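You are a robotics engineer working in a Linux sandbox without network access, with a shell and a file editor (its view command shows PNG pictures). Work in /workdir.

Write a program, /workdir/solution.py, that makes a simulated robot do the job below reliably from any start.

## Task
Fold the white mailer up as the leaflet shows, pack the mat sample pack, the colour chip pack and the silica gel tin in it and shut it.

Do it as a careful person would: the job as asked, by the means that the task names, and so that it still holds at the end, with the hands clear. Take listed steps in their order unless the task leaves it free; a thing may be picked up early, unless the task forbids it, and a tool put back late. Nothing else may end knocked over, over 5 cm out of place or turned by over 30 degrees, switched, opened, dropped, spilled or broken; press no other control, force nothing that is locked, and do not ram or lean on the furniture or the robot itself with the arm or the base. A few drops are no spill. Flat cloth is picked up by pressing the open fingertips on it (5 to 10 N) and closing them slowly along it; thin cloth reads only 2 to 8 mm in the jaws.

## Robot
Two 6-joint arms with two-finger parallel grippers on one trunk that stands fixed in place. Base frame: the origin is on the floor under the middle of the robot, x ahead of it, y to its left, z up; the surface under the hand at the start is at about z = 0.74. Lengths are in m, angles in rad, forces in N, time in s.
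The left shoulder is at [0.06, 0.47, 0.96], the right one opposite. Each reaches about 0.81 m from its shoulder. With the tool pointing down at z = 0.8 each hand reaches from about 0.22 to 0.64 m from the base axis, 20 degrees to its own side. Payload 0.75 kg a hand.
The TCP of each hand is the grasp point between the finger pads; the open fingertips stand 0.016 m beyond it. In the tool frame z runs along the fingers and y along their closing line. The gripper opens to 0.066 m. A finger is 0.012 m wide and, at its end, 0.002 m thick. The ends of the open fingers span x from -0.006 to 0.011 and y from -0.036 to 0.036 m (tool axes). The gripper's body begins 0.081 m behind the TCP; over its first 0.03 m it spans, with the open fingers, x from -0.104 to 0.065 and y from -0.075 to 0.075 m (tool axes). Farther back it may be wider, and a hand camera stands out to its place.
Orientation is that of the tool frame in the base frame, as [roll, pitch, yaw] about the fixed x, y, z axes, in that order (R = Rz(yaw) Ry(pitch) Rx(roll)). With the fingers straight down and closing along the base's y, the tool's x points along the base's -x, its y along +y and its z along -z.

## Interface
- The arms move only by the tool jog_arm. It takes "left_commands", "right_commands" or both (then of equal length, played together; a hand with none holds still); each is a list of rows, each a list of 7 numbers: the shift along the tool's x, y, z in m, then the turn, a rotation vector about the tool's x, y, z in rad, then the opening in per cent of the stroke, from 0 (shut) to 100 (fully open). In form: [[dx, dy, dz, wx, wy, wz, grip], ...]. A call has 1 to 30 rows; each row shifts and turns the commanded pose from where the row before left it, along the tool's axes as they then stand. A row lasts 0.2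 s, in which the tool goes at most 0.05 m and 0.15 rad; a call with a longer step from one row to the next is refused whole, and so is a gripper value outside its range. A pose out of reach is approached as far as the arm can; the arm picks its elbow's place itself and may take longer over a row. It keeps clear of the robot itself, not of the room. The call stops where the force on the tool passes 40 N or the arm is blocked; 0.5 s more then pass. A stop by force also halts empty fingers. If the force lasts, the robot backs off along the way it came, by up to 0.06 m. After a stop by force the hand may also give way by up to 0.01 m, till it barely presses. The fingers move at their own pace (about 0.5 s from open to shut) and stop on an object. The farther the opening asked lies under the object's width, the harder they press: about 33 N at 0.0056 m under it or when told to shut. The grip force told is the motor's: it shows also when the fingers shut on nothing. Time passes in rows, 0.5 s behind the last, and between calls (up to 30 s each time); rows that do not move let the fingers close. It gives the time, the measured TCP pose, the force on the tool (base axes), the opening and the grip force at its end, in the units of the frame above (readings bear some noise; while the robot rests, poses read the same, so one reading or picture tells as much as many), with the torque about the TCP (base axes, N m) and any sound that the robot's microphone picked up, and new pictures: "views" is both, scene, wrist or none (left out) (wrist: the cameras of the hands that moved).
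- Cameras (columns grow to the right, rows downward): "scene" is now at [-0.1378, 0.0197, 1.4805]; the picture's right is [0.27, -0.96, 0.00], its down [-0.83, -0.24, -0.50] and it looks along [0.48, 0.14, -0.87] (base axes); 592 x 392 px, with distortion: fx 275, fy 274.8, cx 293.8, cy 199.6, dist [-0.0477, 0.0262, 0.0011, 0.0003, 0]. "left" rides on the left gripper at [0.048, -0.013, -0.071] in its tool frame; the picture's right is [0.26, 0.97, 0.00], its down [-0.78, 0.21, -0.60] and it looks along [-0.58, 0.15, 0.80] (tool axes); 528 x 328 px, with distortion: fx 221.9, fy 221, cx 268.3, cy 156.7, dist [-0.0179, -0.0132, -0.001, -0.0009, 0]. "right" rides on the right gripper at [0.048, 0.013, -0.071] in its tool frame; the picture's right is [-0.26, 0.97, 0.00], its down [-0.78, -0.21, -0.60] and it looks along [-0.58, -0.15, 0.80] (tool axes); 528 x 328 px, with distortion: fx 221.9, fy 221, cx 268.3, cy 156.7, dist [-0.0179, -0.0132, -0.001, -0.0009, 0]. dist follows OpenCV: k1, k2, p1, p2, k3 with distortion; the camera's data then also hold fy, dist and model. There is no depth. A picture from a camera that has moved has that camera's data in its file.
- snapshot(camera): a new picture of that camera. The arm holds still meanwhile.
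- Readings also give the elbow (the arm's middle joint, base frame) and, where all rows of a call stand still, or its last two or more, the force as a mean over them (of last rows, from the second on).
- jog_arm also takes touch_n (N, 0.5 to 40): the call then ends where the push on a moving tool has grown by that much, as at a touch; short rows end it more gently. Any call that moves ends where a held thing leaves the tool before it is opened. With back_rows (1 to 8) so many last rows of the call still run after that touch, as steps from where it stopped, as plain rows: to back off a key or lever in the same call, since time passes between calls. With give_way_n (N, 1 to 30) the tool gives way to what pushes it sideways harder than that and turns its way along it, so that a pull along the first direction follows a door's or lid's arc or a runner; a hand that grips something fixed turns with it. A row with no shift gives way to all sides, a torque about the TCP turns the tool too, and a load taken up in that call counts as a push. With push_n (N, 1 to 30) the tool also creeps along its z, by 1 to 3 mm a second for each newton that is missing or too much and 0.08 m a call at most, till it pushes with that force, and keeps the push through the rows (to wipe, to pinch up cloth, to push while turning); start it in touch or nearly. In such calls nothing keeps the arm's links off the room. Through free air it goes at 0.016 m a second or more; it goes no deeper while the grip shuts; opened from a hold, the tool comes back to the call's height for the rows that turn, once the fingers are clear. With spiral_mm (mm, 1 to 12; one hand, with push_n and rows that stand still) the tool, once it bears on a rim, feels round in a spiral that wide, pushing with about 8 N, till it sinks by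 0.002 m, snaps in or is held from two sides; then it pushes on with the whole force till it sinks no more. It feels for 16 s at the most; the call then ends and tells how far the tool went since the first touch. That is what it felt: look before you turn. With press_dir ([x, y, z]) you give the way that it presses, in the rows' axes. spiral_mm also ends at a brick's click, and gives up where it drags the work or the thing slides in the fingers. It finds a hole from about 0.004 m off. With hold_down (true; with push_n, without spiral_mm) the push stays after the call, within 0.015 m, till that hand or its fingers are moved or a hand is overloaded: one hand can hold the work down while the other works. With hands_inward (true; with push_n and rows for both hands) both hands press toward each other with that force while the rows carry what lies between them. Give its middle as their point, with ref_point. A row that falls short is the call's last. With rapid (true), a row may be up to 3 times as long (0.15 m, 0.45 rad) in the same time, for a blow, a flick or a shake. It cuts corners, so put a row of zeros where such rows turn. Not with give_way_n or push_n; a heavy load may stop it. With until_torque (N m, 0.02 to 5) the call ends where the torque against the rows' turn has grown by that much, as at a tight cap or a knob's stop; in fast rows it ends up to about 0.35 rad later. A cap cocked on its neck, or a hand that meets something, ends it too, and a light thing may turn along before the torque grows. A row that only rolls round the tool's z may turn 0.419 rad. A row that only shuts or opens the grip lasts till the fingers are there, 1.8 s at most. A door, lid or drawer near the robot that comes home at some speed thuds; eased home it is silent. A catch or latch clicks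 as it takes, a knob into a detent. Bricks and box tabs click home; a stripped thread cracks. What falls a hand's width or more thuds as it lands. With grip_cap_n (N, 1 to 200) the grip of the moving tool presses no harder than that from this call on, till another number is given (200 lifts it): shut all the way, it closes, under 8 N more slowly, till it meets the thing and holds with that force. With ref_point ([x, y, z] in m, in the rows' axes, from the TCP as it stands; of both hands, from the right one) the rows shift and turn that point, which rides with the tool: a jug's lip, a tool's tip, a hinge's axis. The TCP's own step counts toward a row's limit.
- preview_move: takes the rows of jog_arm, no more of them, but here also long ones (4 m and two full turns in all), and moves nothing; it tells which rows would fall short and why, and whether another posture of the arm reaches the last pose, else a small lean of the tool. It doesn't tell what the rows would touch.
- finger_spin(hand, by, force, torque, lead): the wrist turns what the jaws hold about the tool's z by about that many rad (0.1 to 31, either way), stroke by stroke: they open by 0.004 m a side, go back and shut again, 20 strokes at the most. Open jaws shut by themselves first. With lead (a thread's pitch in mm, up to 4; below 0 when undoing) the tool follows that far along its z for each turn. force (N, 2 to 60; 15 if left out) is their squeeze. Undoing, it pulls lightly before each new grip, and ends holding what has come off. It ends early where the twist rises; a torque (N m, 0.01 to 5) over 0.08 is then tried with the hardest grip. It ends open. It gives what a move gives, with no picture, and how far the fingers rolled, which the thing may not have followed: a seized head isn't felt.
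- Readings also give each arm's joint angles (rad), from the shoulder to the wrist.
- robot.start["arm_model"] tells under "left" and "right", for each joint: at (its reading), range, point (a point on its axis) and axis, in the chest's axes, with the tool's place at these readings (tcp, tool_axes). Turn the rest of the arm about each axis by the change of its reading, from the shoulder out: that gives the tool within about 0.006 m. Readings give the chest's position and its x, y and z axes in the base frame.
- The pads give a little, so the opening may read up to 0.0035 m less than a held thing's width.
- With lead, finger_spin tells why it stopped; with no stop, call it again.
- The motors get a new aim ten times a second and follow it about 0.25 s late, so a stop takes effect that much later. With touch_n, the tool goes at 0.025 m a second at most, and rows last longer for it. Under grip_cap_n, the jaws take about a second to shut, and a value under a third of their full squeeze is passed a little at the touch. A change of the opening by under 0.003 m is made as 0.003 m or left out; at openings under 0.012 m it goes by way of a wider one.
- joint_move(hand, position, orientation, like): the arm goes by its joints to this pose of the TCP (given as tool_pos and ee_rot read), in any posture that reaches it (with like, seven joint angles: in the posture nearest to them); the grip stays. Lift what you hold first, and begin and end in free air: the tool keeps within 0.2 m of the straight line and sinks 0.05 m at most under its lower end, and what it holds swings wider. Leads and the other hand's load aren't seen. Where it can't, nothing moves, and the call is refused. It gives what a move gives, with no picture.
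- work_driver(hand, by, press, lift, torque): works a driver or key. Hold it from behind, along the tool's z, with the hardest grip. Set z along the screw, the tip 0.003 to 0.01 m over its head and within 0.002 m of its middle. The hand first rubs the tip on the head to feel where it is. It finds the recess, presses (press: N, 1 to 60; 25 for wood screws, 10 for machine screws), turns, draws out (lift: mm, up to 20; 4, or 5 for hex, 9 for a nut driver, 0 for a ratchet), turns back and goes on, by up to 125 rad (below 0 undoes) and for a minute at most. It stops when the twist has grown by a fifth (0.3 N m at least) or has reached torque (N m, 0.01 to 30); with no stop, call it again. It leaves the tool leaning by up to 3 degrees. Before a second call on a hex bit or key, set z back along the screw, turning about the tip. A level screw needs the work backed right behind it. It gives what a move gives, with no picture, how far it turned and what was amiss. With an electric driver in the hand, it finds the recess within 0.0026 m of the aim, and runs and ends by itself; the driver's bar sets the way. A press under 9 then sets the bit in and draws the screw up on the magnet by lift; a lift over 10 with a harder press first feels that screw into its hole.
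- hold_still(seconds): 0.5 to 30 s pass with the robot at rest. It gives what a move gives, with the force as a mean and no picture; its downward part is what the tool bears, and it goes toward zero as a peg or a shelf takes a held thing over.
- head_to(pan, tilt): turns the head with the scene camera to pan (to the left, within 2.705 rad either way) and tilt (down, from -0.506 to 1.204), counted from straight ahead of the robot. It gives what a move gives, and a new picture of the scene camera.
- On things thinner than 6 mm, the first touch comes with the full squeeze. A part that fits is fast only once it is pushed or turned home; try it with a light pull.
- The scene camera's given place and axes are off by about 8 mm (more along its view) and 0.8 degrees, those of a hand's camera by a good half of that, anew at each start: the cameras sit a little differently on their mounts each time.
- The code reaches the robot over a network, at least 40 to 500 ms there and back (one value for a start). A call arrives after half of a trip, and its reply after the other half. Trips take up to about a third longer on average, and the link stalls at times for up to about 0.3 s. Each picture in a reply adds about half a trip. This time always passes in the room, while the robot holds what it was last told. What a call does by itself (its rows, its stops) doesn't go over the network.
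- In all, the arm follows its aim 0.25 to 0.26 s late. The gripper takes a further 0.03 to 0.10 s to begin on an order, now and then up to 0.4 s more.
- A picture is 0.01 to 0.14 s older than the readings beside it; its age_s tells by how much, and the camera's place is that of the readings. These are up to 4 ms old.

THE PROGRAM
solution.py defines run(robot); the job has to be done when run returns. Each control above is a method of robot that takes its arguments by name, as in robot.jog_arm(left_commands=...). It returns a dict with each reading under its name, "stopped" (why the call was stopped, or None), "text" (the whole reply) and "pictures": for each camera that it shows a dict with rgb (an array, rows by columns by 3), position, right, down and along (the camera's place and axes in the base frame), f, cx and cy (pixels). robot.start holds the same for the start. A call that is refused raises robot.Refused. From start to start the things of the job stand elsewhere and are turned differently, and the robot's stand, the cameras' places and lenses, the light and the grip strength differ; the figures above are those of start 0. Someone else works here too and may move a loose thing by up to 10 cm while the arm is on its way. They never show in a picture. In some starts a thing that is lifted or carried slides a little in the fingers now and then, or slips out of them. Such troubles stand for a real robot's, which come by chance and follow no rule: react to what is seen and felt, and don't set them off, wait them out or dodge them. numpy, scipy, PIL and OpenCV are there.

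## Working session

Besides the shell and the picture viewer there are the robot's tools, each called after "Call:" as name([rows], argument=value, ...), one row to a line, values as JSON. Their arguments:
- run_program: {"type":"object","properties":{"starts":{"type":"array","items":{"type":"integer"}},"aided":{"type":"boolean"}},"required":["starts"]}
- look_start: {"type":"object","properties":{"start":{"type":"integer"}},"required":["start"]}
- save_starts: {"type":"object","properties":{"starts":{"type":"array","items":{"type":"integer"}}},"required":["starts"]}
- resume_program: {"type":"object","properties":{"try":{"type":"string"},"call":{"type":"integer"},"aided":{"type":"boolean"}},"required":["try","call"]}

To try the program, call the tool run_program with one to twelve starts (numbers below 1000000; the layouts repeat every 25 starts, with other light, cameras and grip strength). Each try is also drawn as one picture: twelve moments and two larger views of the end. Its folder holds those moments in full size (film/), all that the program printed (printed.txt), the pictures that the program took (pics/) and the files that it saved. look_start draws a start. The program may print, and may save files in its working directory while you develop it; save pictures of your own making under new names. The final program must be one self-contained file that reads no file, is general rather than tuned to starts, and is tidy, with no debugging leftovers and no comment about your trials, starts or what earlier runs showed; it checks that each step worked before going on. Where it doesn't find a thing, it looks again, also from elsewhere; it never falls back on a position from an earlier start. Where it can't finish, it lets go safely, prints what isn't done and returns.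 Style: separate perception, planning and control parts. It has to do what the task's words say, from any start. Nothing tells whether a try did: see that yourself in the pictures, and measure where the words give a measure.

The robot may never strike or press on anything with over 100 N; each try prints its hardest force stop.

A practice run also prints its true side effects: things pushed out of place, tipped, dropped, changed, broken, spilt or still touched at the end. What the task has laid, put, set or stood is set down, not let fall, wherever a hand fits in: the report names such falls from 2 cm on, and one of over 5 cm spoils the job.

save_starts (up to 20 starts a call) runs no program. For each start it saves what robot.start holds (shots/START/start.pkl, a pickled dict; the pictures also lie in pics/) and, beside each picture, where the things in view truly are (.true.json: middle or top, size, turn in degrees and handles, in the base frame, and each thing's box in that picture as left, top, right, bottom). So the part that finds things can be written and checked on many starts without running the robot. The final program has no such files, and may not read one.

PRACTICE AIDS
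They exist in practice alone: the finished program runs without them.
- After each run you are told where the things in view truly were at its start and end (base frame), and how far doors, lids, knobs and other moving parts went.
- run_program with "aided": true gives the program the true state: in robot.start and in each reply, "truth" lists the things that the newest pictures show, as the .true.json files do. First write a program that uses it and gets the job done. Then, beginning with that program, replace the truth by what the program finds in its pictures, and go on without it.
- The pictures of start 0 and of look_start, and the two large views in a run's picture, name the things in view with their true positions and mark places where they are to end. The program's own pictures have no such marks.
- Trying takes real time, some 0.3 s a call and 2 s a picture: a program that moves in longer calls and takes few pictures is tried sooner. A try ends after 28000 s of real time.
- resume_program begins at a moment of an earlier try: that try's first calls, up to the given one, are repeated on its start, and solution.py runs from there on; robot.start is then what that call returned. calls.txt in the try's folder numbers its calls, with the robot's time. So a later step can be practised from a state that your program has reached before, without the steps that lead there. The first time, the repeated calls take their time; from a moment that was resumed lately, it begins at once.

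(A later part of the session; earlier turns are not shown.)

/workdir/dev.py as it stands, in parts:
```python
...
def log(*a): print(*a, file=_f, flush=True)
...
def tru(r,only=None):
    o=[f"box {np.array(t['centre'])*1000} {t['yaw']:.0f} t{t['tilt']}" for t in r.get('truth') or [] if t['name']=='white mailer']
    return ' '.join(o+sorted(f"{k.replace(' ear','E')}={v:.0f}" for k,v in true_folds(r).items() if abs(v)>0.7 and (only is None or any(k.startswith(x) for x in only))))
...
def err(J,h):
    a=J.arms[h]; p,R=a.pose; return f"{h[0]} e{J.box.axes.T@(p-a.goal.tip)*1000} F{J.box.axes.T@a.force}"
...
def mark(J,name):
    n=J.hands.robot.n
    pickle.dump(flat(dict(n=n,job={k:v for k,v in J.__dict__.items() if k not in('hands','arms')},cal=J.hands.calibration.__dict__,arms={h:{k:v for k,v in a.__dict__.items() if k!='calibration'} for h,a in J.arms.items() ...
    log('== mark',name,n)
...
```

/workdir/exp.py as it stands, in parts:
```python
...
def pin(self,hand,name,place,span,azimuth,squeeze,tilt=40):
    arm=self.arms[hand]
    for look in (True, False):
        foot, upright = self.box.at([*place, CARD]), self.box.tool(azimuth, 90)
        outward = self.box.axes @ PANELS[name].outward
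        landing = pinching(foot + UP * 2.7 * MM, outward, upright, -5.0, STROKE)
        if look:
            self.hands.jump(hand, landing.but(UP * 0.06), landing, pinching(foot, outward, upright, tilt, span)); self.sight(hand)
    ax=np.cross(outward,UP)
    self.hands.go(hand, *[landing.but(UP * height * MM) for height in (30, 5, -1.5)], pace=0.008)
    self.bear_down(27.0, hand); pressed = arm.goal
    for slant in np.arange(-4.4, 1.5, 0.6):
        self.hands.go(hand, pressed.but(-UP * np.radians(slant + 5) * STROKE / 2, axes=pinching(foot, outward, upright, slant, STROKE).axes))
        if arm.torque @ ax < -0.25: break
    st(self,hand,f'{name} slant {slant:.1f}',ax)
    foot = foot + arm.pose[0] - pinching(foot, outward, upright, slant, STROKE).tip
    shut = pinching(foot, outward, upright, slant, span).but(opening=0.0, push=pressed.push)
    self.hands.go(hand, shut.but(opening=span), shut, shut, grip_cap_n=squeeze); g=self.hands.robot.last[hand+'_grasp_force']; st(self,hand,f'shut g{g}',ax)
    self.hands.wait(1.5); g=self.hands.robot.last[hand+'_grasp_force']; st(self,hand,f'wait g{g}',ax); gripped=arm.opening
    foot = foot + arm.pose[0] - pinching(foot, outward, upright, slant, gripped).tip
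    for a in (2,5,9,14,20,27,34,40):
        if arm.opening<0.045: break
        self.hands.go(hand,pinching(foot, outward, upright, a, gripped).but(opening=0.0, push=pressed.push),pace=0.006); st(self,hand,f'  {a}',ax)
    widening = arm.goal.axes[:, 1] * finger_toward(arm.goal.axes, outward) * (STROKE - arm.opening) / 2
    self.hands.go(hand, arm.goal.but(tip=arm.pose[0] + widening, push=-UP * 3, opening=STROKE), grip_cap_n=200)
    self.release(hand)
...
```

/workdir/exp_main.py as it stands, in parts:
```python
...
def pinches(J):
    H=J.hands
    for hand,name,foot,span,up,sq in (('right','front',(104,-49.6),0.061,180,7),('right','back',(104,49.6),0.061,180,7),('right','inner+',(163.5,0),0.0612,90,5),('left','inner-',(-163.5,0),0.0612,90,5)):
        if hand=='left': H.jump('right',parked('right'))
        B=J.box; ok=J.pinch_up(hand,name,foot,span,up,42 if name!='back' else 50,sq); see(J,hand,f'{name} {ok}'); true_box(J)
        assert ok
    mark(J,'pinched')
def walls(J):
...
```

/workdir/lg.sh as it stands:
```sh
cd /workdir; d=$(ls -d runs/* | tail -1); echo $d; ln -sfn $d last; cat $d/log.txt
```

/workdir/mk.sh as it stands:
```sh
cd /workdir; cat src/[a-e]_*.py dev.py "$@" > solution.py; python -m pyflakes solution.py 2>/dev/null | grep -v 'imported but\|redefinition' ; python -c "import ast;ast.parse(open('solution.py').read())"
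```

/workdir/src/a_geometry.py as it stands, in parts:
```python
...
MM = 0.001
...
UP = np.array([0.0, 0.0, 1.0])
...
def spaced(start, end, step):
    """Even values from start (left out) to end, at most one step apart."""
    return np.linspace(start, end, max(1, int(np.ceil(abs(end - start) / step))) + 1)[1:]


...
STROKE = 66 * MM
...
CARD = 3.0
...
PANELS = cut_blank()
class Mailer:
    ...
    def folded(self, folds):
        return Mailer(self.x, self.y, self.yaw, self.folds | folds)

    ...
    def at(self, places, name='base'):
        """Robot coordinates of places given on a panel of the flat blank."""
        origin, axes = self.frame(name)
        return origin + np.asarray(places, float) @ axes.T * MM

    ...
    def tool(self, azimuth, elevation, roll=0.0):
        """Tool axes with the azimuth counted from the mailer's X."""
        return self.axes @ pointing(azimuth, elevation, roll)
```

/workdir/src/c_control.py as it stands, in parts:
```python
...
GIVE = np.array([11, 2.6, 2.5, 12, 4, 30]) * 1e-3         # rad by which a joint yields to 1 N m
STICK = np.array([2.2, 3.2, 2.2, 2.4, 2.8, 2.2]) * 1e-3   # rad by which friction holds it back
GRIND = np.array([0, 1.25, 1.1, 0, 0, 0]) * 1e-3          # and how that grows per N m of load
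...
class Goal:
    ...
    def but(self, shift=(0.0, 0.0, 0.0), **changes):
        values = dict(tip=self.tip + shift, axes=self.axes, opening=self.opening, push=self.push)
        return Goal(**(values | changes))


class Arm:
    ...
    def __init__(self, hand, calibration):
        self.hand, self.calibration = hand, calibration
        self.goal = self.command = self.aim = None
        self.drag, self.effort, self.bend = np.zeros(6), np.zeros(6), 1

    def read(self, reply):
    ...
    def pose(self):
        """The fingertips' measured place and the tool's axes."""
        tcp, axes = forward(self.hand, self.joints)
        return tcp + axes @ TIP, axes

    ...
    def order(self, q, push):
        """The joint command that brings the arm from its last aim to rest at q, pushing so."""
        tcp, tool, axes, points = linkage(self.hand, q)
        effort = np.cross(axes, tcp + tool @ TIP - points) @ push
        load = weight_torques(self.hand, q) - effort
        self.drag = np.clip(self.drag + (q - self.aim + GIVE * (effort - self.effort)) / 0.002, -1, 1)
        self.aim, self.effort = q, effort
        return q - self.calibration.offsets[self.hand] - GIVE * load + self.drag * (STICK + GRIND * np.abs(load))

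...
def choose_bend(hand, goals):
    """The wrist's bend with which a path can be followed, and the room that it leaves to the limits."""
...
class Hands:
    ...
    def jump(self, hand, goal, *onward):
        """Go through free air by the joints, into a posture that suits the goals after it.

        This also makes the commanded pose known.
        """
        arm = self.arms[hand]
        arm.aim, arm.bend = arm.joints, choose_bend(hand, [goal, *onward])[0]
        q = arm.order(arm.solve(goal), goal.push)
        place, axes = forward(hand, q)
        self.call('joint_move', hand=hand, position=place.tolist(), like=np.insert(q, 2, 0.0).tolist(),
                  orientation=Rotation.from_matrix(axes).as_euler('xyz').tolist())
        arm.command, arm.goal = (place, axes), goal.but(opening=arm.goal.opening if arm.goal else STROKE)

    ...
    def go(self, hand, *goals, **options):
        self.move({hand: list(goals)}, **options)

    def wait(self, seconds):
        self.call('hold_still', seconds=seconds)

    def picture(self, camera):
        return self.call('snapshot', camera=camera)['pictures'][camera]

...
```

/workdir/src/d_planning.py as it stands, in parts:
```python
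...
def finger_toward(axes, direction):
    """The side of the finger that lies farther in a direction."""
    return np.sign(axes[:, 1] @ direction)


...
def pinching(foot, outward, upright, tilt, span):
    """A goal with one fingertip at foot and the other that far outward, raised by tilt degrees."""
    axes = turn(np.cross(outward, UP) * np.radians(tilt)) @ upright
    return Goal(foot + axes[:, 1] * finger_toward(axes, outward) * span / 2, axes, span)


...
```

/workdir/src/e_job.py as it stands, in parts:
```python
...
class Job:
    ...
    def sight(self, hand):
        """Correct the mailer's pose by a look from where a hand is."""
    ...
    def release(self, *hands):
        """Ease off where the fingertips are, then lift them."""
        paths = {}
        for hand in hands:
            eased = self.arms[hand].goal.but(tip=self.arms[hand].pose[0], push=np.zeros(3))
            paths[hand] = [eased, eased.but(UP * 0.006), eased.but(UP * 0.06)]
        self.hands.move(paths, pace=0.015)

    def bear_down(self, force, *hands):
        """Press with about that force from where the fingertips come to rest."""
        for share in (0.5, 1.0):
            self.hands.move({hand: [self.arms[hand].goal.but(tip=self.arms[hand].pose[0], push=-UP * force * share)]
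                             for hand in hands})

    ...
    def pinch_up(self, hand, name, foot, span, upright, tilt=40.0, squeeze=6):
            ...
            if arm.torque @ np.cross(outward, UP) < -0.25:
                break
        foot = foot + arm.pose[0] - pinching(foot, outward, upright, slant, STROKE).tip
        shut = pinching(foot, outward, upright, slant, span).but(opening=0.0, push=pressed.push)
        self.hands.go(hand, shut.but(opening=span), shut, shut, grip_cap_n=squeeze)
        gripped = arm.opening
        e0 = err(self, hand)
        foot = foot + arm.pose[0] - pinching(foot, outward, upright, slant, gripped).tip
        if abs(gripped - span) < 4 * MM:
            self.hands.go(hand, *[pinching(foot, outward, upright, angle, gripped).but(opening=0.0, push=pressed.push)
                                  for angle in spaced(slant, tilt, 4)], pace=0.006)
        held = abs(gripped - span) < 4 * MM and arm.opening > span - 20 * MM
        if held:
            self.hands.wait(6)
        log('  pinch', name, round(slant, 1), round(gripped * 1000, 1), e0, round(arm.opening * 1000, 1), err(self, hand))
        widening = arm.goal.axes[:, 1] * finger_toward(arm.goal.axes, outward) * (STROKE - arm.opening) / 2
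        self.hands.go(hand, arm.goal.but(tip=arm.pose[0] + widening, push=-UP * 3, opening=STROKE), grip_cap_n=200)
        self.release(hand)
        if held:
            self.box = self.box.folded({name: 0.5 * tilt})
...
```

View /workdir/v/a.png

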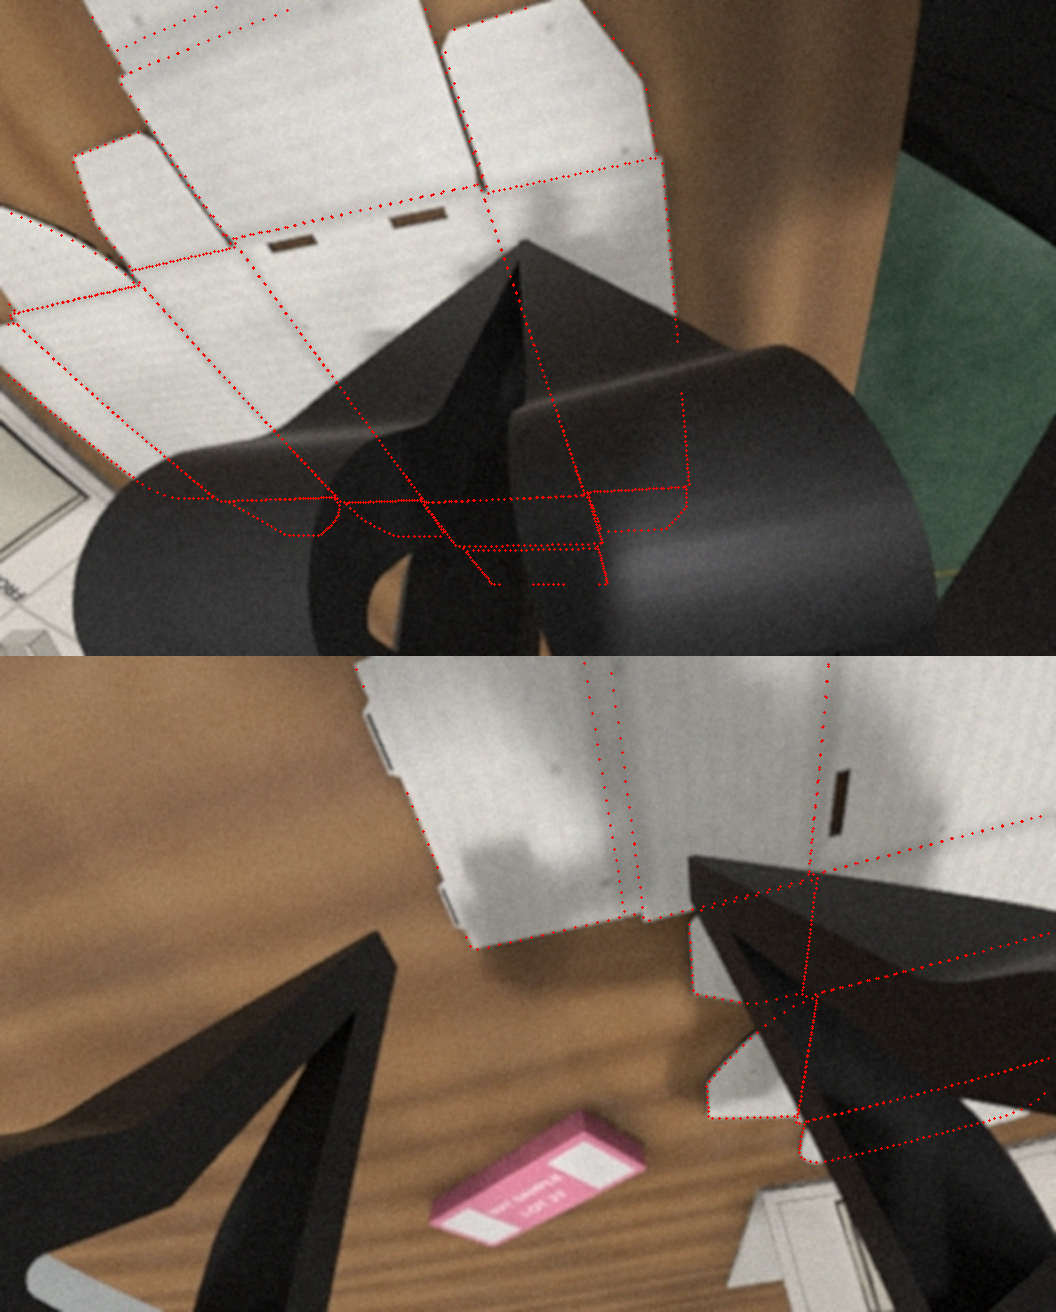

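```bash
cd /workdir && mv exp_main.py exp.py && python - <<'EOF'
p='src/c_control.py'; s=open(p).read()
s=s.replace("""        self.drag, self.effort, self.bend = np.zeros(6), np.zeros(6), 1
""","""        self.drag, self.effort, self.trim, self.bend = np.zeros(6), np.zeros(6), np.zeros(6), 1
""")
s=s.replace("""        return q - self.calibration.offsets[self.hand] - GIVE * load + self.drag * (STICK + GRIND * np.abs(load))""",
"""        return (q - self.calibration.offsets[self.hand] + self.trim - GIVE * load
                + self.drag * (STICK + GRIND * np.abs(load)))""")
s=s.replace("""        arm.aim, arm.bend = arm.joints, choose_bend(hand, [goal, *onward])[0]
""","""        arm.aim, arm.trim, arm.bend = arm.joints, np.zeros(6), choose_bend(hand, [goal, *onward])[0]
""")
s=s.replace("""    def wait(self, seconds):""","""    def settle(self, hand, within=1.0 * MM):
        \"\"\"In free air, trim the joints' commands until the fingertips rest at their goal.\"\"\"
        arm = self.arms[hand]
        for _ in range(3):
            if np.linalg.norm(arm.pose[0] - arm.goal.tip) < within:
                break
            arm.trim = arm.trim + 0.8 * np.clip(arm.aim - arm.joints, -0.015, 0.015)
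            self.go(hand, arm.goal)

    def wait(self, seconds):""")
open(p,'w').write(s)
p='src/e_job.py'; s=open(p).read()
s=s.replace("""                self.sight(hand)
        self.hands.go(hand, *[landing.but(UP * height * MM) for height in (30, 5, -1.5)], pace=0.008)
""","""                self.hands.go(hand, landing.but(UP * 0.06))
                self.sight(hand)
        self.hands.go(hand, landing.but(UP * 0.03), landing.but(UP * 0.005), pace=0.008)
        self.hands.settle(hand)
        self.hands.go(hand, landing.but(-UP * 1.5 * MM), pace=0.004)
        log('   landed', err(self, hand))
""")
s=s.replace("""            self.hands.go(hand, *[pinching(foot, outward, upright, angle, gripped).but(opening=0.0, push=pressed.push)
                                  for angle in spaced(slant, tilt, 4)], pace=0.006)
""","""            for start, end, force in ((slant, 16, squeeze), (16, tilt, 0.65 * squeeze)):
                self.hands.go(hand, *[pinching(foot, outward, upright, angle, gripped).but(opening=0.0, push=pressed.push)
                                      for angle in spaced(start, end, 3)], pace=0.006, grip_cap_n=force)
                if arm.opening < span - 20 * MM:
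                    break
""")
open(p,'w').write(s)
p='exp.py'; s=open(p).read()
s=s.replace("180,7)","180,12)").replace("90,5)","90,8)")
open(p,'w').write(s)
EOF
sh mk.sh exp.py
```

```text
(no output)
```

Call:
resume_program(try="028_start7", call=73, aided=true)

```text
start 7: the program ran to its end; ended at 157 s after 20 calls; force stops 0; side effects: none; picture: runs/033_start7/film.png
truly, at the start (base frame, m): white mailer middle [0.354, 0.041, 0.741], turned -92.0 degrees; mat sample pack middle [0.621, -0.254, 0.748], turned 118.0 degrees; white mailer inside top [0.358, 0.041, 0.743], turned -92.0 degrees; colour chip pack middle [0.417, 0.331, 0.748], turned -97.0 degrees; silica gel tin middle [0.554, 0.305, 0.748], turned -56.0 degrees; white mailer left inner wall middle [0.36, 0.237, 0.741], turned to 0.0 degrees (shut 90.0, open 0.0); white mailer right front ear middle [0.269, -0.075, 0.741], turned to -0.0 degrees (shut 90.0, open 0.0); white mailer right outer wall middle [0.351, -0.088, 0.741], turned to -0.0 degrees (shut 90.0, open 0.0); white mailer left wall top middle [0.359, 0.204, 0.741], turned to 0.0 degrees (shut 90.0, open 0.0); white mailer right wall top middle [0.35, -0.122, 0.741], turned to 0.0 degrees (shut 90.0, open 0.0); white mailer right inner wall middle [0.349, -0.155, 0.741], turned to 0.0 degrees (shut 90.0, open 0.0); white mailer front wall middle [0.272, 0.043, 0.741], turned to -0.0 degrees (shut 90.0, open 0.0); white mailer left back ear middle [0.439, 0.156, 0.741], turned to 0.0 degrees (shut 90.0, open 0.0); white mailer left outer wall middle [0.358, 0.17, 0.741], turned to -0.0 degrees (shut 90.0, open 0.0); white mailer left lid wing middle [0.522, 0.145, 0.741], turned to 0.0 degrees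 (shut 90.0, open 0.0); white mailer right back ear middle [0.433, -0.079, 0.741], turned to 0.0 degrees (shut 90.0, open 0.0)
truly, at the end (base frame, m): white mailer middle [0.421, 0.004, 0.742], turned -92.0 degrees; mat sample pack middle [0.621, -0.254, 0.748], turned 118.0 degrees; white mailer inside top [0.425, 0.004, 0.743], turned -92.0 degrees; colour chip pack middle [0.417, 0.331, 0.748], turned -97.0 degrees; silica gel tin middle [0.554, 0.305, 0.748], turned -56.0 degrees; white mailer right front ear middle [0.336, -0.111, 0.742], turned to 0.5 degrees (shut 90.0, open 0.0); white mailer right outer wall middle [0.417, -0.125, 0.742], turned to 0.0 degrees (shut 90.0, open 0.0); white mailer front wall middle [0.338, 0.007, 0.742], turned to 0.6 degrees (shut 90.0, open 0.0); white mailer right wall top middle [0.416, -0.159, 0.742], turned to 0.0 degrees (shut 90.0, open 0.0); white mailer right inner wall middle [0.415, -0.192, 0.742], turned to -0.0 degrees (shut 90.0, open 0.0); white mailer right back ear middle [0.499, -0.117, 0.742], turned to 0.1 degrees (shut 90.0, open 0.0); white mailer back wall middle [0.504, 0.001, 0.742], turned to -0.1 degrees (shut 90.0, open 0.0); white mailer left front ear middle [0.343, 0.124, 0.742], turned to 0.0 degrees (shut 90.0, open 0.0); white mailer left outer wall middle [0.425, 0.133, 0.742], turned to -0.1 degrees (shut 90.0, open 0.0); white mailer right lid wing middle [0.582, -0.111, 0.742], turned to 0.1 degrees (shut 90.0, open 0.0); white mailer lid middle [0.585, -0.001, 0.742], turned to 0.0 degrees (shut 90.0, open 0.0)
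truly, parts that move: white mailer left inner wall turns from 90 (shut) to 0 (open) degrees: 0 at the start, 0 to 0.1 on the way, 0.1 at the end; white mailer right front ear turns from 90 (shut) to 0 (open) degrees: -0 at the start, -0 to 0.5 on the way, 0.5 at the end; white mailer right outer wall turns from 90 (shut) to 0 (open) degrees: -0 at the start, -0 to 0.2 on the way, 0 at the end; white mailer left wall top turns from 90 (shut) to 0 (open) degrees: 0 at the start, 0 to 0.2 on the way, 0.2 at the end; white mailer right wall top turns from 90 (shut) to 0 (open) degrees: 0 at the start, 0 to 0 on the way, 0 at the end; white mailer right inner wall turns from 90 (shut) to 0 (open) degrees: 0 at the start, 0 to 0 on the way, -0 at the end; white mailer front wall turns from 90 (shut) to 0 (open) degrees: -0 at the start, -0 to 0.6 on the way, 0.6 at the end; white mailer left back ear turns from 90 (shut) to 0 (open) degrees: 0 at the start, 0 to 0 on the way, 0 at the end
```

```bash
cd /workdir && sh lg.sh | cut -c1-240
```

```text
runs/033_start7
   sight 178/276 d(-1.6,-3.9,-0.5)
   landed r e[ 1.1 -1.6  0.7] F[ 4.3 -2.6  3.6]
  pinch front -1.4 55.0 r e[-0.9 -2.1  0.1] F[ 5.1 -5.4 21.5] 55.0 r e[-0.9 -2.1  0.1] F[ 5.1 -5.4 21.5]
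front False r e[-1.4  0.7  0.4] F[ 0.8  0.  -2.6] box [421.   4. 742.] -92 t0
Traceback (most recent call last):
  File "solution.py", line 1189, in run
    try: exp(J)
         ~~~^^^
  File "solution.py", line 1229, in exp
    pinches(J); walls(J); ears(J,1); roll(J,1)
    ~~~~~~~^^^
  File "solution.py", line 1211, in pinches
    assert ok
           ^^
AssertionError

calls 93 time 16
```

```bash
cd /workdir && python - <<'EOF'
p='src/e_job.py'; s=open(p).read()
s=s.replace("self.bear_down(27.0, hand)","self.bear_down(31.0, hand)").replace("< -0.25:","< -0.45:")
s=s.replace("""        shut = pinching(foot, outward, upright, slant, span).but(opening=0.0, push=pressed.push)
""","""        push = pressed.push - 4 * outward
        shut = pinching(foot, outward, upright, slant, span).but(opening=0.0, push=push)
""")
s=s.replace("gripped).but(opening=0.0, push=pressed.push)","gripped).but(opening=0.0, push=push)")
s=s.replace("abs(gripped - span) < 4 * MM","span - 8 * MM < gripped < STROKE - 0.6 * MM")
open(p,'w').write(s)
p='exp.py'; s=open(p).read()
s=s.replace("180,12)","180,11)").replace("90,8)","90,7)").replace("        assert ok\n","        oks.append(ok)\n").replace("    H=J.hands\n    for hand","    H=J.hands; oks=[]\n    for hand").replace("    mark(J,'pinched')","    assert all(oks); mark(J,'pinched')")
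open(p,'w').write(s)
EOF
sh mk.sh exp.py
```

```text
(no output)
```

Call:
resume_program(try="028_start7", call=73, aided=true)

```text
start 7: the program ran to its end; ended at 276 s after 76 calls; force stops 0; side effects: none; picture: runs/034_start7/film.png
truly, at the start (base frame, m): white mailer middle [0.354, 0.041, 0.741], turned -92.0 degrees; mat sample pack middle [0.621, -0.254, 0.748], turned 118.0 degrees; white mailer inside top [0.358, 0.041, 0.743], turned -92.0 degrees; colour chip pack middle [0.417, 0.331, 0.748], turned -97.0 degrees; silica gel tin middle [0.554, 0.305, 0.748], turned -56.0 degrees; white mailer left inner wall middle [0.36, 0.237, 0.741], turned to 0.0 degrees (shut 90.0, open 0.0); white mailer right front ear middle [0.269, -0.075, 0.741], turned to -0.0 degrees (shut 90.0, open 0.0); white mailer right outer wall middle [0.351, -0.088, 0.741], turned to -0.0 degrees (shut 90.0, open 0.0); white mailer left wall top middle [0.359, 0.204, 0.741], turned to 0.0 degrees (shut 90.0, open 0.0); white mailer right wall top middle [0.35, -0.122, 0.741], turned to 0.0 degrees (shut 90.0, open 0.0); white mailer right inner wall middle [0.349, -0.155, 0.741], turned to 0.0 degrees (shut 90.0, open 0.0); white mailer front wall middle [0.272, 0.043, 0.741], turned to -0.0 degrees (shut 90.0, open 0.0); white mailer left back ear middle [0.439, 0.156, 0.741], turned to 0.0 degrees (shut 90.0, open 0.0); white mailer left outer wall middle [0.358, 0.17, 0.741], turned to -0.0 degrees (shut 90.0, open 0.0); white mailer left lid wing middle [0.522, 0.145, 0.741], turned to 0.0 degrees (shut 90.0, open 0.0); white mailer right back ear middle [0.433, -0.079, 0.741], turned to 0.0 degrees (shut 90.0, open 0.0)
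truly, at the end (base frame, m): white mailer middle [0.406, -0.011, 0.745], turned -93.0 degrees; mat sample pack middle [0.621, -0.254, 0.748], turned 118.0 degrees; white mailer inside top [0.41, -0.011, 0.746], turned -93.0 degrees; colour chip pack middle [0.417, 0.331, 0.748], turned -97.0 degrees; silica gel tin middle [0.554, 0.305, 0.748], turned -56.0 degrees; white mailer left inner wall middle [0.418, 0.183, 0.755], turned to 20.8 degrees (shut 90.0, open 0.0); white mailer left wall top middle [0.415, 0.151, 0.745], turned to -0.7 degrees (shut 90.0, open 0.0); white mailer left outer wall middle [0.413, 0.118, 0.745], turned to 0.0 degrees (shut 90.0, open 0.0); white mailer left back ear middle [0.494, 0.102, 0.742], turned to 0.1 degrees (shut 90.0, open 0.0); white mailer left front ear middle [0.331, 0.112, 0.749], turned to 0.0 degrees (shut 90.0, open 0.0); white mailer left lid wing middle [0.576, 0.088, 0.742], turned to 0.0 degrees (shut 90.0, open 0.0); white mailer back wall middle [0.488, -0.016, 0.742], turned to 3.9 degrees (shut 90.0, open 0.0); white mailer front wall middle [0.323, -0.006, 0.749], turned to 0.2 degrees (shut 90.0, open 0.0); white mailer lid middle [0.57, -0.021, 0.742], turned to -0.8 degrees (shut 90.0, open 0.0); white mailer tuck flap middle [0.647, -0.026, 0.742], turned to -0.1 degrees (shut 90.0, open 0.0); white mailer right back ear middle [0.48, -0.134, 0.742], turned to 0.4 degrees (shut 90.0, open 0.0)
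truly, parts that move: white mailer left inner wall turns from 90 (shut) to 0 (open) degrees: 0 at the start, 0 to 42.9 on the way, 20.8 at the end; white mailer right front ear turns from 90 (shut) to 0 (open) degrees: -0 at the start, -0 to 1 on the way, 1 at the end; white mailer right outer wall turns from 90 (shut) to 0 (open) degrees: -0 at the start, -0.2 to 0.2 on the way, -0 at the end; white mailer left wall top turns from 90 (shut) to 0 (open) degrees: 0 at the start, -0.7 to 0.9 on the way, -0.7 at the end; white mailer right wall top turns from 90 (shut) to 0 (open) degrees: 0 at the start, 0 to 6.2 on the way, 0.9 at the end; white mailer right inner wall turns from 90 (shut) to 0 (open) degrees: 0 at the start, 0 to 44.5 on the way, 21.7 at the end; white mailer front wall turns from 90 (shut) to 0 (open) degrees: -0 at the start, -0 to 0.3 on the way, 0.2 at the end; white mailer left back ear turns from 90 (shut) to 0 (open) degrees: 0 at the start, 0 to 0.1 on the way, 0.1 at the end
```

```bash
cd /workdir && sh lg.sh | cut -c1-240
```

```text
runs/034_start7
   sight 184/274 d(-1.7,-3.8,-0.5)
   landed r e[ 0.9 -1.2  1. ] F[ 2.8 -1.   8.1]
  pinch front -0.8 59.7 r e[0.3 0.7 0.1] F[ 3.1 -6.1 27.3] 0.0 r e[ 12.1   3.1 -16.2] F[ 3.1 -4.3  6.5]
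front False r e[ 0.7 -1.5 -3. ] F[-0.6 -0.7 -2.6] box [404. -13. 742.] -93 t0 frontE+=1
   sight 134/252 d(-1.6,-2.3,0.6)
   landed r e[-0.5  0.8  1.6] F[-0.3 -0.4  1.3]
  pinch back -3.2 58.7 r e[ 1.2 -1.9 -0.2] F[-0.9  3.7 13. ] 0.0 r e[  8.2 -14.1 -25.5] F[-2.2  2.6  5.9]
back False r e[-0.6  0.9  0.1] F[-4.   3.3 -2.9] box [405. -11. 745.] -93 t3 back=4 frontE+=1 lid=-1
   sight 55/140 d(1.9,-2.7,-0.5)
   landed r e[ 0.6 -0.5  1. ] F[ 2.3 -1.2  7.6]
  pinch inner+ -3.2 62.0 r e[ 0.9 -0.   0.2] F[ 8.8 -3.8 27.4] 59.5 r e[-1.  -3.4 -4.4] F[ 4.1 -0.  19.5]
inner+ True r e[ 1. -1. -4.] F[-1.   0.8 -2.4] box [405. -11. 745.] -94 t3 back=4 frontE+=1 inner+=22 lid=-1 top+=1
   sight 56/152 d(3.7,-1.2,-0.7)
   landed l e[-0.6 -1.   2.2] F[-2.1 -4.4  9.7]
  pinch inner- -1.4 58.5 l e[1.1 0.1 0.1] F[-4.1 -2.1 22.6] 55.8 l e[0.8 0.  1.1] F[-3.5  1.6 23.2]
inner- True l e[-0.5  1.3 -0. ] F[ 0.9  1.  -2.7] box [406. -11. 745.] -93 t3 back=4 inner-=21 lid=-1
Traceback (most recent call last):
  File "solution.py", line 1190, in run
    try: exp(J)
         ~~~^^^
  File "solution.py", line 1230, in exp
    pinches(J); walls(J); ears(J,1); roll(J,1)
    ~~~~~~~^^^
  File "solution.py", line 1213, in pinches
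    assert all(oks); mark(J,'pinched')
           ~~~^^^^^
AssertionError

calls 149 time 98
```

```bash
cd /workdir && cp exp.py exp_main.py && cat > exp.py <<'EOF'
RESUME='028_start7/mark_slid.pkl'
def st(J,hand,tag,ax,pic=True):
    a=J.arms[hand]; g=J.hands.robot.last[hand+'_grasp_force']
    if pic: J.hands.picture(hand)
    log(tag,'o%.1f g%.1f'%(a.opening*1000,g),'T%.2f'%(a.torque@ax),err(J,hand),tru(J.hands.robot.last) if pic else '')
def pin(self,hand,name,place,span,azimuth,squeeze,extra=0,pace=0.006,steps=(10,20,40),inward=2):
    arm=self.arms[hand]
    for look in (True, False):
        foot, upright = self.box.at([*place, CARD]), self.box.tool(azimuth, 90)
        outward = self.box.axes @ PANELS[name].outward
        landing = pinching(foot + UP * 2.7 * MM, outward, upright, -5.0, STROKE)
        if look:
            self.hands.jump(hand, landing.but(UP * 0.06), landing, pinching(foot, outward, upright, 40, span)); self.hands.go(hand,landing.but(UP*0.06)); self.sight(hand)
    ax=np.cross(outward,UP)
    self.hands.go(hand, *[landing.but(UP * height * MM) for height in (30, 5)], pace=0.008); self.hands.settle(hand); self.hands.go(hand,landing.but(-UP*0.0015),pace=0.004)
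    self.bear_down(31.0, hand); pressed = arm.goal
    for slant in np.arange(-4.4, 1.5, 0.4):
        self.hands.go(hand, pressed.but(-UP * np.radians(slant + 5) * STROKE / 2, axes=pinching(foot, outward, upright, slant, STROKE).axes))
        if arm.torque @ ax < -0.3: break
    st(self,hand,f'{name} S{squeeze} slant {slant:.1f}',ax,False); slant+=extra; push=pressed.push-inward*outward
    foot = foot + arm.pose[0] - pinching(foot, outward, upright, slant, STROKE).tip
    shut = pinching(foot, outward, upright, slant, span).but(opening=0.0, push=push)
    self.hands.go(hand, shut.but(opening=span), shut, shut, grip_cap_n=squeeze); st(self,hand,f' shut',ax); gripped=arm.opening
    foot = foot + arm.pose[0] - pinching(foot, outward, upright, slant, gripped).tip
    for a in steps:
        if arm.opening<0.05: break
        self.hands.go(hand,*[pinching(foot, outward, upright, b, gripped).but(opening=0.0, push=push) for b in spaced(slant,a,6)],pace=pace); slant=a; st(self,hand,f'  {a}',ax)
    ok=arm.opening>0.05
    widening = arm.goal.axes[:, 1] * finger_toward(arm.goal.axes, outward) * (STROKE - arm.opening) / 2
    self.hands.go(hand, arm.goal.but(tip=arm.pose[0] + widening, push=-UP * 3, opening=STROKE), grip_cap_n=200)
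    self.release(hand); return ok
def exp(J):
    for S in (8,11,15):
        if pin(J,'right','front',(75,-50),0.0627,180,S): break
    J.box=J.box.folded({'front':15})
    for S in (15,19):
        if pin(J,'right','back',(104,49.6),0.061,180,S): break
EOF
sh mk.sh exp.py
```

```text
(no output)
```

Call:
resume_program(try="028_start7", call=73, aided=true)

```text
start 7: the program ran to its end; ended at 197 s after 51 calls; force stops 0; side effects: sm box right dust is still touched; sm box right back ear is still touched; sm box right side is still touched; picture: runs/035_start7/film.png
truly, at the start (base frame, m): white mailer middle [0.354, 0.041, 0.741], turned -92.0 degrees; mat sample pack middle [0.621, -0.254, 0.748], turned 118.0 degrees; white mailer inside top [0.358, 0.041, 0.743], turned -92.0 degrees; colour chip pack middle [0.417, 0.331, 0.748], turned -97.0 degrees; silica gel tin middle [0.554, 0.305, 0.748], turned -56.0 degrees; white mailer left inner wall middle [0.36, 0.237, 0.741], turned to 0.0 degrees (shut 90.0, open 0.0); white mailer right front ear middle [0.269, -0.075, 0.741], turned to -0.0 degrees (shut 90.0, open 0.0); white mailer right outer wall middle [0.351, -0.088, 0.741], turned to -0.0 degrees (shut 90.0, open 0.0); white mailer left wall top middle [0.359, 0.204, 0.741], turned to 0.0 degrees (shut 90.0, open 0.0); white mailer right wall top middle [0.35, -0.122, 0.741], turned to 0.0 degrees (shut 90.0, open 0.0); white mailer right inner wall middle [0.349, -0.155, 0.741], turned to 0.0 degrees (shut 90.0, open 0.0); white mailer front wall middle [0.272, 0.043, 0.741], turned to -0.0 degrees (shut 90.0, open 0.0); white mailer left back ear middle [0.439, 0.156, 0.741], turned to 0.0 degrees (shut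 90.0, open 0.0); white mailer left outer wall middle [0.358, 0.17, 0.741], turned to -0.0 degrees (shut 90.0, open 0.0); white mailer left lid wing middle [0.522, 0.145, 0.741], turned to 0.0 degrees (shut 90.0, open 0.0); white mailer right back ear middle [0.433, -0.079, 0.741], turned to 0.0 degrees (shut 90.0, open 0.0)
truly, at the end (base frame, m): white mailer middle [0.421, -0.002, 0.777], turned -95.0 degrees; mat sample pack middle [0.621, -0.254, 0.748], turned 118.0 degrees; white mailer inside top [0.424, -0.002, 0.78], turned -95.0 degrees; colour chip pack middle [0.417, 0.331, 0.748], turned -97.0 degrees; silica gel tin middle [0.554, 0.305, 0.748], turned -56.0 degrees; white mailer right back ear middle [0.482, -0.124, 0.822], turned to -3.3 degrees (shut 90.0, open 0.0); white mailer right lid wing middle [0.547, -0.118, 0.874], turned to 0.0 degrees (shut 90.0, open 0.0); white mailer right outer wall middle [0.411, -0.131, 0.781], turned to -5.3 degrees (shut 90.0, open 0.0); white mailer back wall middle [0.493, -0.006, 0.818], turned to 14.7 degrees (shut 90.0, open 0.0); white mailer right wall top middle [0.41, -0.165, 0.78], turned to 1.3 degrees (shut 90.0, open 0.0); white mailer right inner wall middle [0.408, -0.198, 0.781], turned to 1.3 degrees (shut 90.0, open 0.0); white mailer lid middle [0.557, -0.009, 0.868], turned to -0.8 degrees (shut 90.0, open 0.0); white mailer right front ear middle [0.335, -0.115, 0.758], turned to -0.0 degrees (shut 90.0, open 0.0); white mailer tuck flap middle [0.618, -0.012, 0.916], turned to 0.0 degrees (shut 90.0, open 0.0); white mailer front wall middle [0.344, 0.003, 0.751], turned to 15.8 degrees (shut 90.0, open 0.0); white mailer left back ear middle [0.501, 0.111, 0.811], turned to 0.7 degrees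 (shut 90.0, open 0.0)
truly, parts that move: white mailer left inner wall turns from 90 (shut) to 0 (open) degrees: 0 at the start, 0 to 0.1 on the way, 0.1 at the end; white mailer right front ear turns from 90 (shut) to 0 (open) degrees: -0 at the start, -0 to -0 on the way, -0 at the end; white mailer right outer wall turns from 90 (shut) to 0 (open) degrees: -0 at the start, -5.3 to 0.3 on the way, -5.3 at the end; white mailer left wall top turns from 90 (shut) to 0 (open) degrees: 0 at the start, 0 to 0.2 on the way, 0.2 at the end; white mailer right wall top turns from 90 (shut) to 0 (open) degrees: 0 at the start, -0.3 to 1.6 on the way, 1.3 at the end; white mailer right inner wall turns from 90 (shut) to 0 (open) degrees: 0 at the start, -0.3 to 1.3 on the way, 1.3 at the end; white mailer front wall turns from 90 (shut) to 0 (open) degrees: -0 at the start, -0 to 40.2 on the way, 15.8 at the end; white mailer left back ear turns from 90 (shut) to 0 (open) degrees: 0 at the start, 0 to 0.7 on the way, 0.7 at the end
```

```bash
cd /workdir && sh lg.sh | cut -c1-200; ls last/pics/*.png | cut -d/ -f3 | tr '\n' ' '
```

```text
runs/035_start7
   sight 156/234 d(-1.6,-3.1,-0.5)
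front S8 slant -0.8 o65.8 g0.1 T-0.83 r e[-0.2  0.2  0.5] F[ 3.6 -3.1 24.3] 
 shut o63.0 g8.4 T-0.87 r e[ 0.  -0.1  0.2] F[ 4.1 -6.5 26. ] box [417.   3. 742.] -91 t0
  10 o62.5 g6.9 T-0.90 r e[-1.3  0.2  0.5] F[ 1.5 -4.3 22.4] box [417.   3. 741.] -91 t0 front=11
  20 o62.2 g6.5 T-0.91 r e[-2.1  0.4  1.3] F[ 1.8 -5.3 23.5] box [417.   3. 741.] -91 t0 front=21
  40 o59.2 g10.3 T-0.59 r e[-2.7 -0.2  1.3] F[ 2.4 -6.  23.3] box [417.   3. 741.] -91 t0 front=40
   sight 146/266 d(-2.2,-4.6,0.8)
back S15 slant -3.6 o66.0 g0.2 T-0.31 r e[ 0.5  0.  -0.4] F[-5.8  8.  12.4] 
 shut o55.5 g12.3 T-0.42 r e[2.  1.1 0.2] F[-4.3  8.3 13.9] box [421.   0. 742.] -95 t0 front=16
  10 o54.0 g14.0 T-0.56 r e[ 2.8 -1.9 -3.4] F[-5.9  7.9 10.8] box [418.  -1. 741.] -95 t0 back=10 backE+=-1 front=16
  20 o54.0 g13.7 T-0.59 r e[ 4.2 -2.6 -3.8] F[-4.1  6.8 11.2] box [417.  -1. 741.] -95 t0 back=20 backE+=-2 front=16
  40 o53.7 g13.7 T-0.51 r e[ 7.4 -2.7 -5. ] F[ 1.6  1.  12.2] box [417.  -1. 741.] -95 t0 back=39 backE+=-4 front=16
calls 124 time 47
099_scene.png 102_right.png 122_right.png 124_right.png 126_right.png 128_right.png 134_right.png 148_right.png 150_right.png 152_right.png 154_right.png 
```

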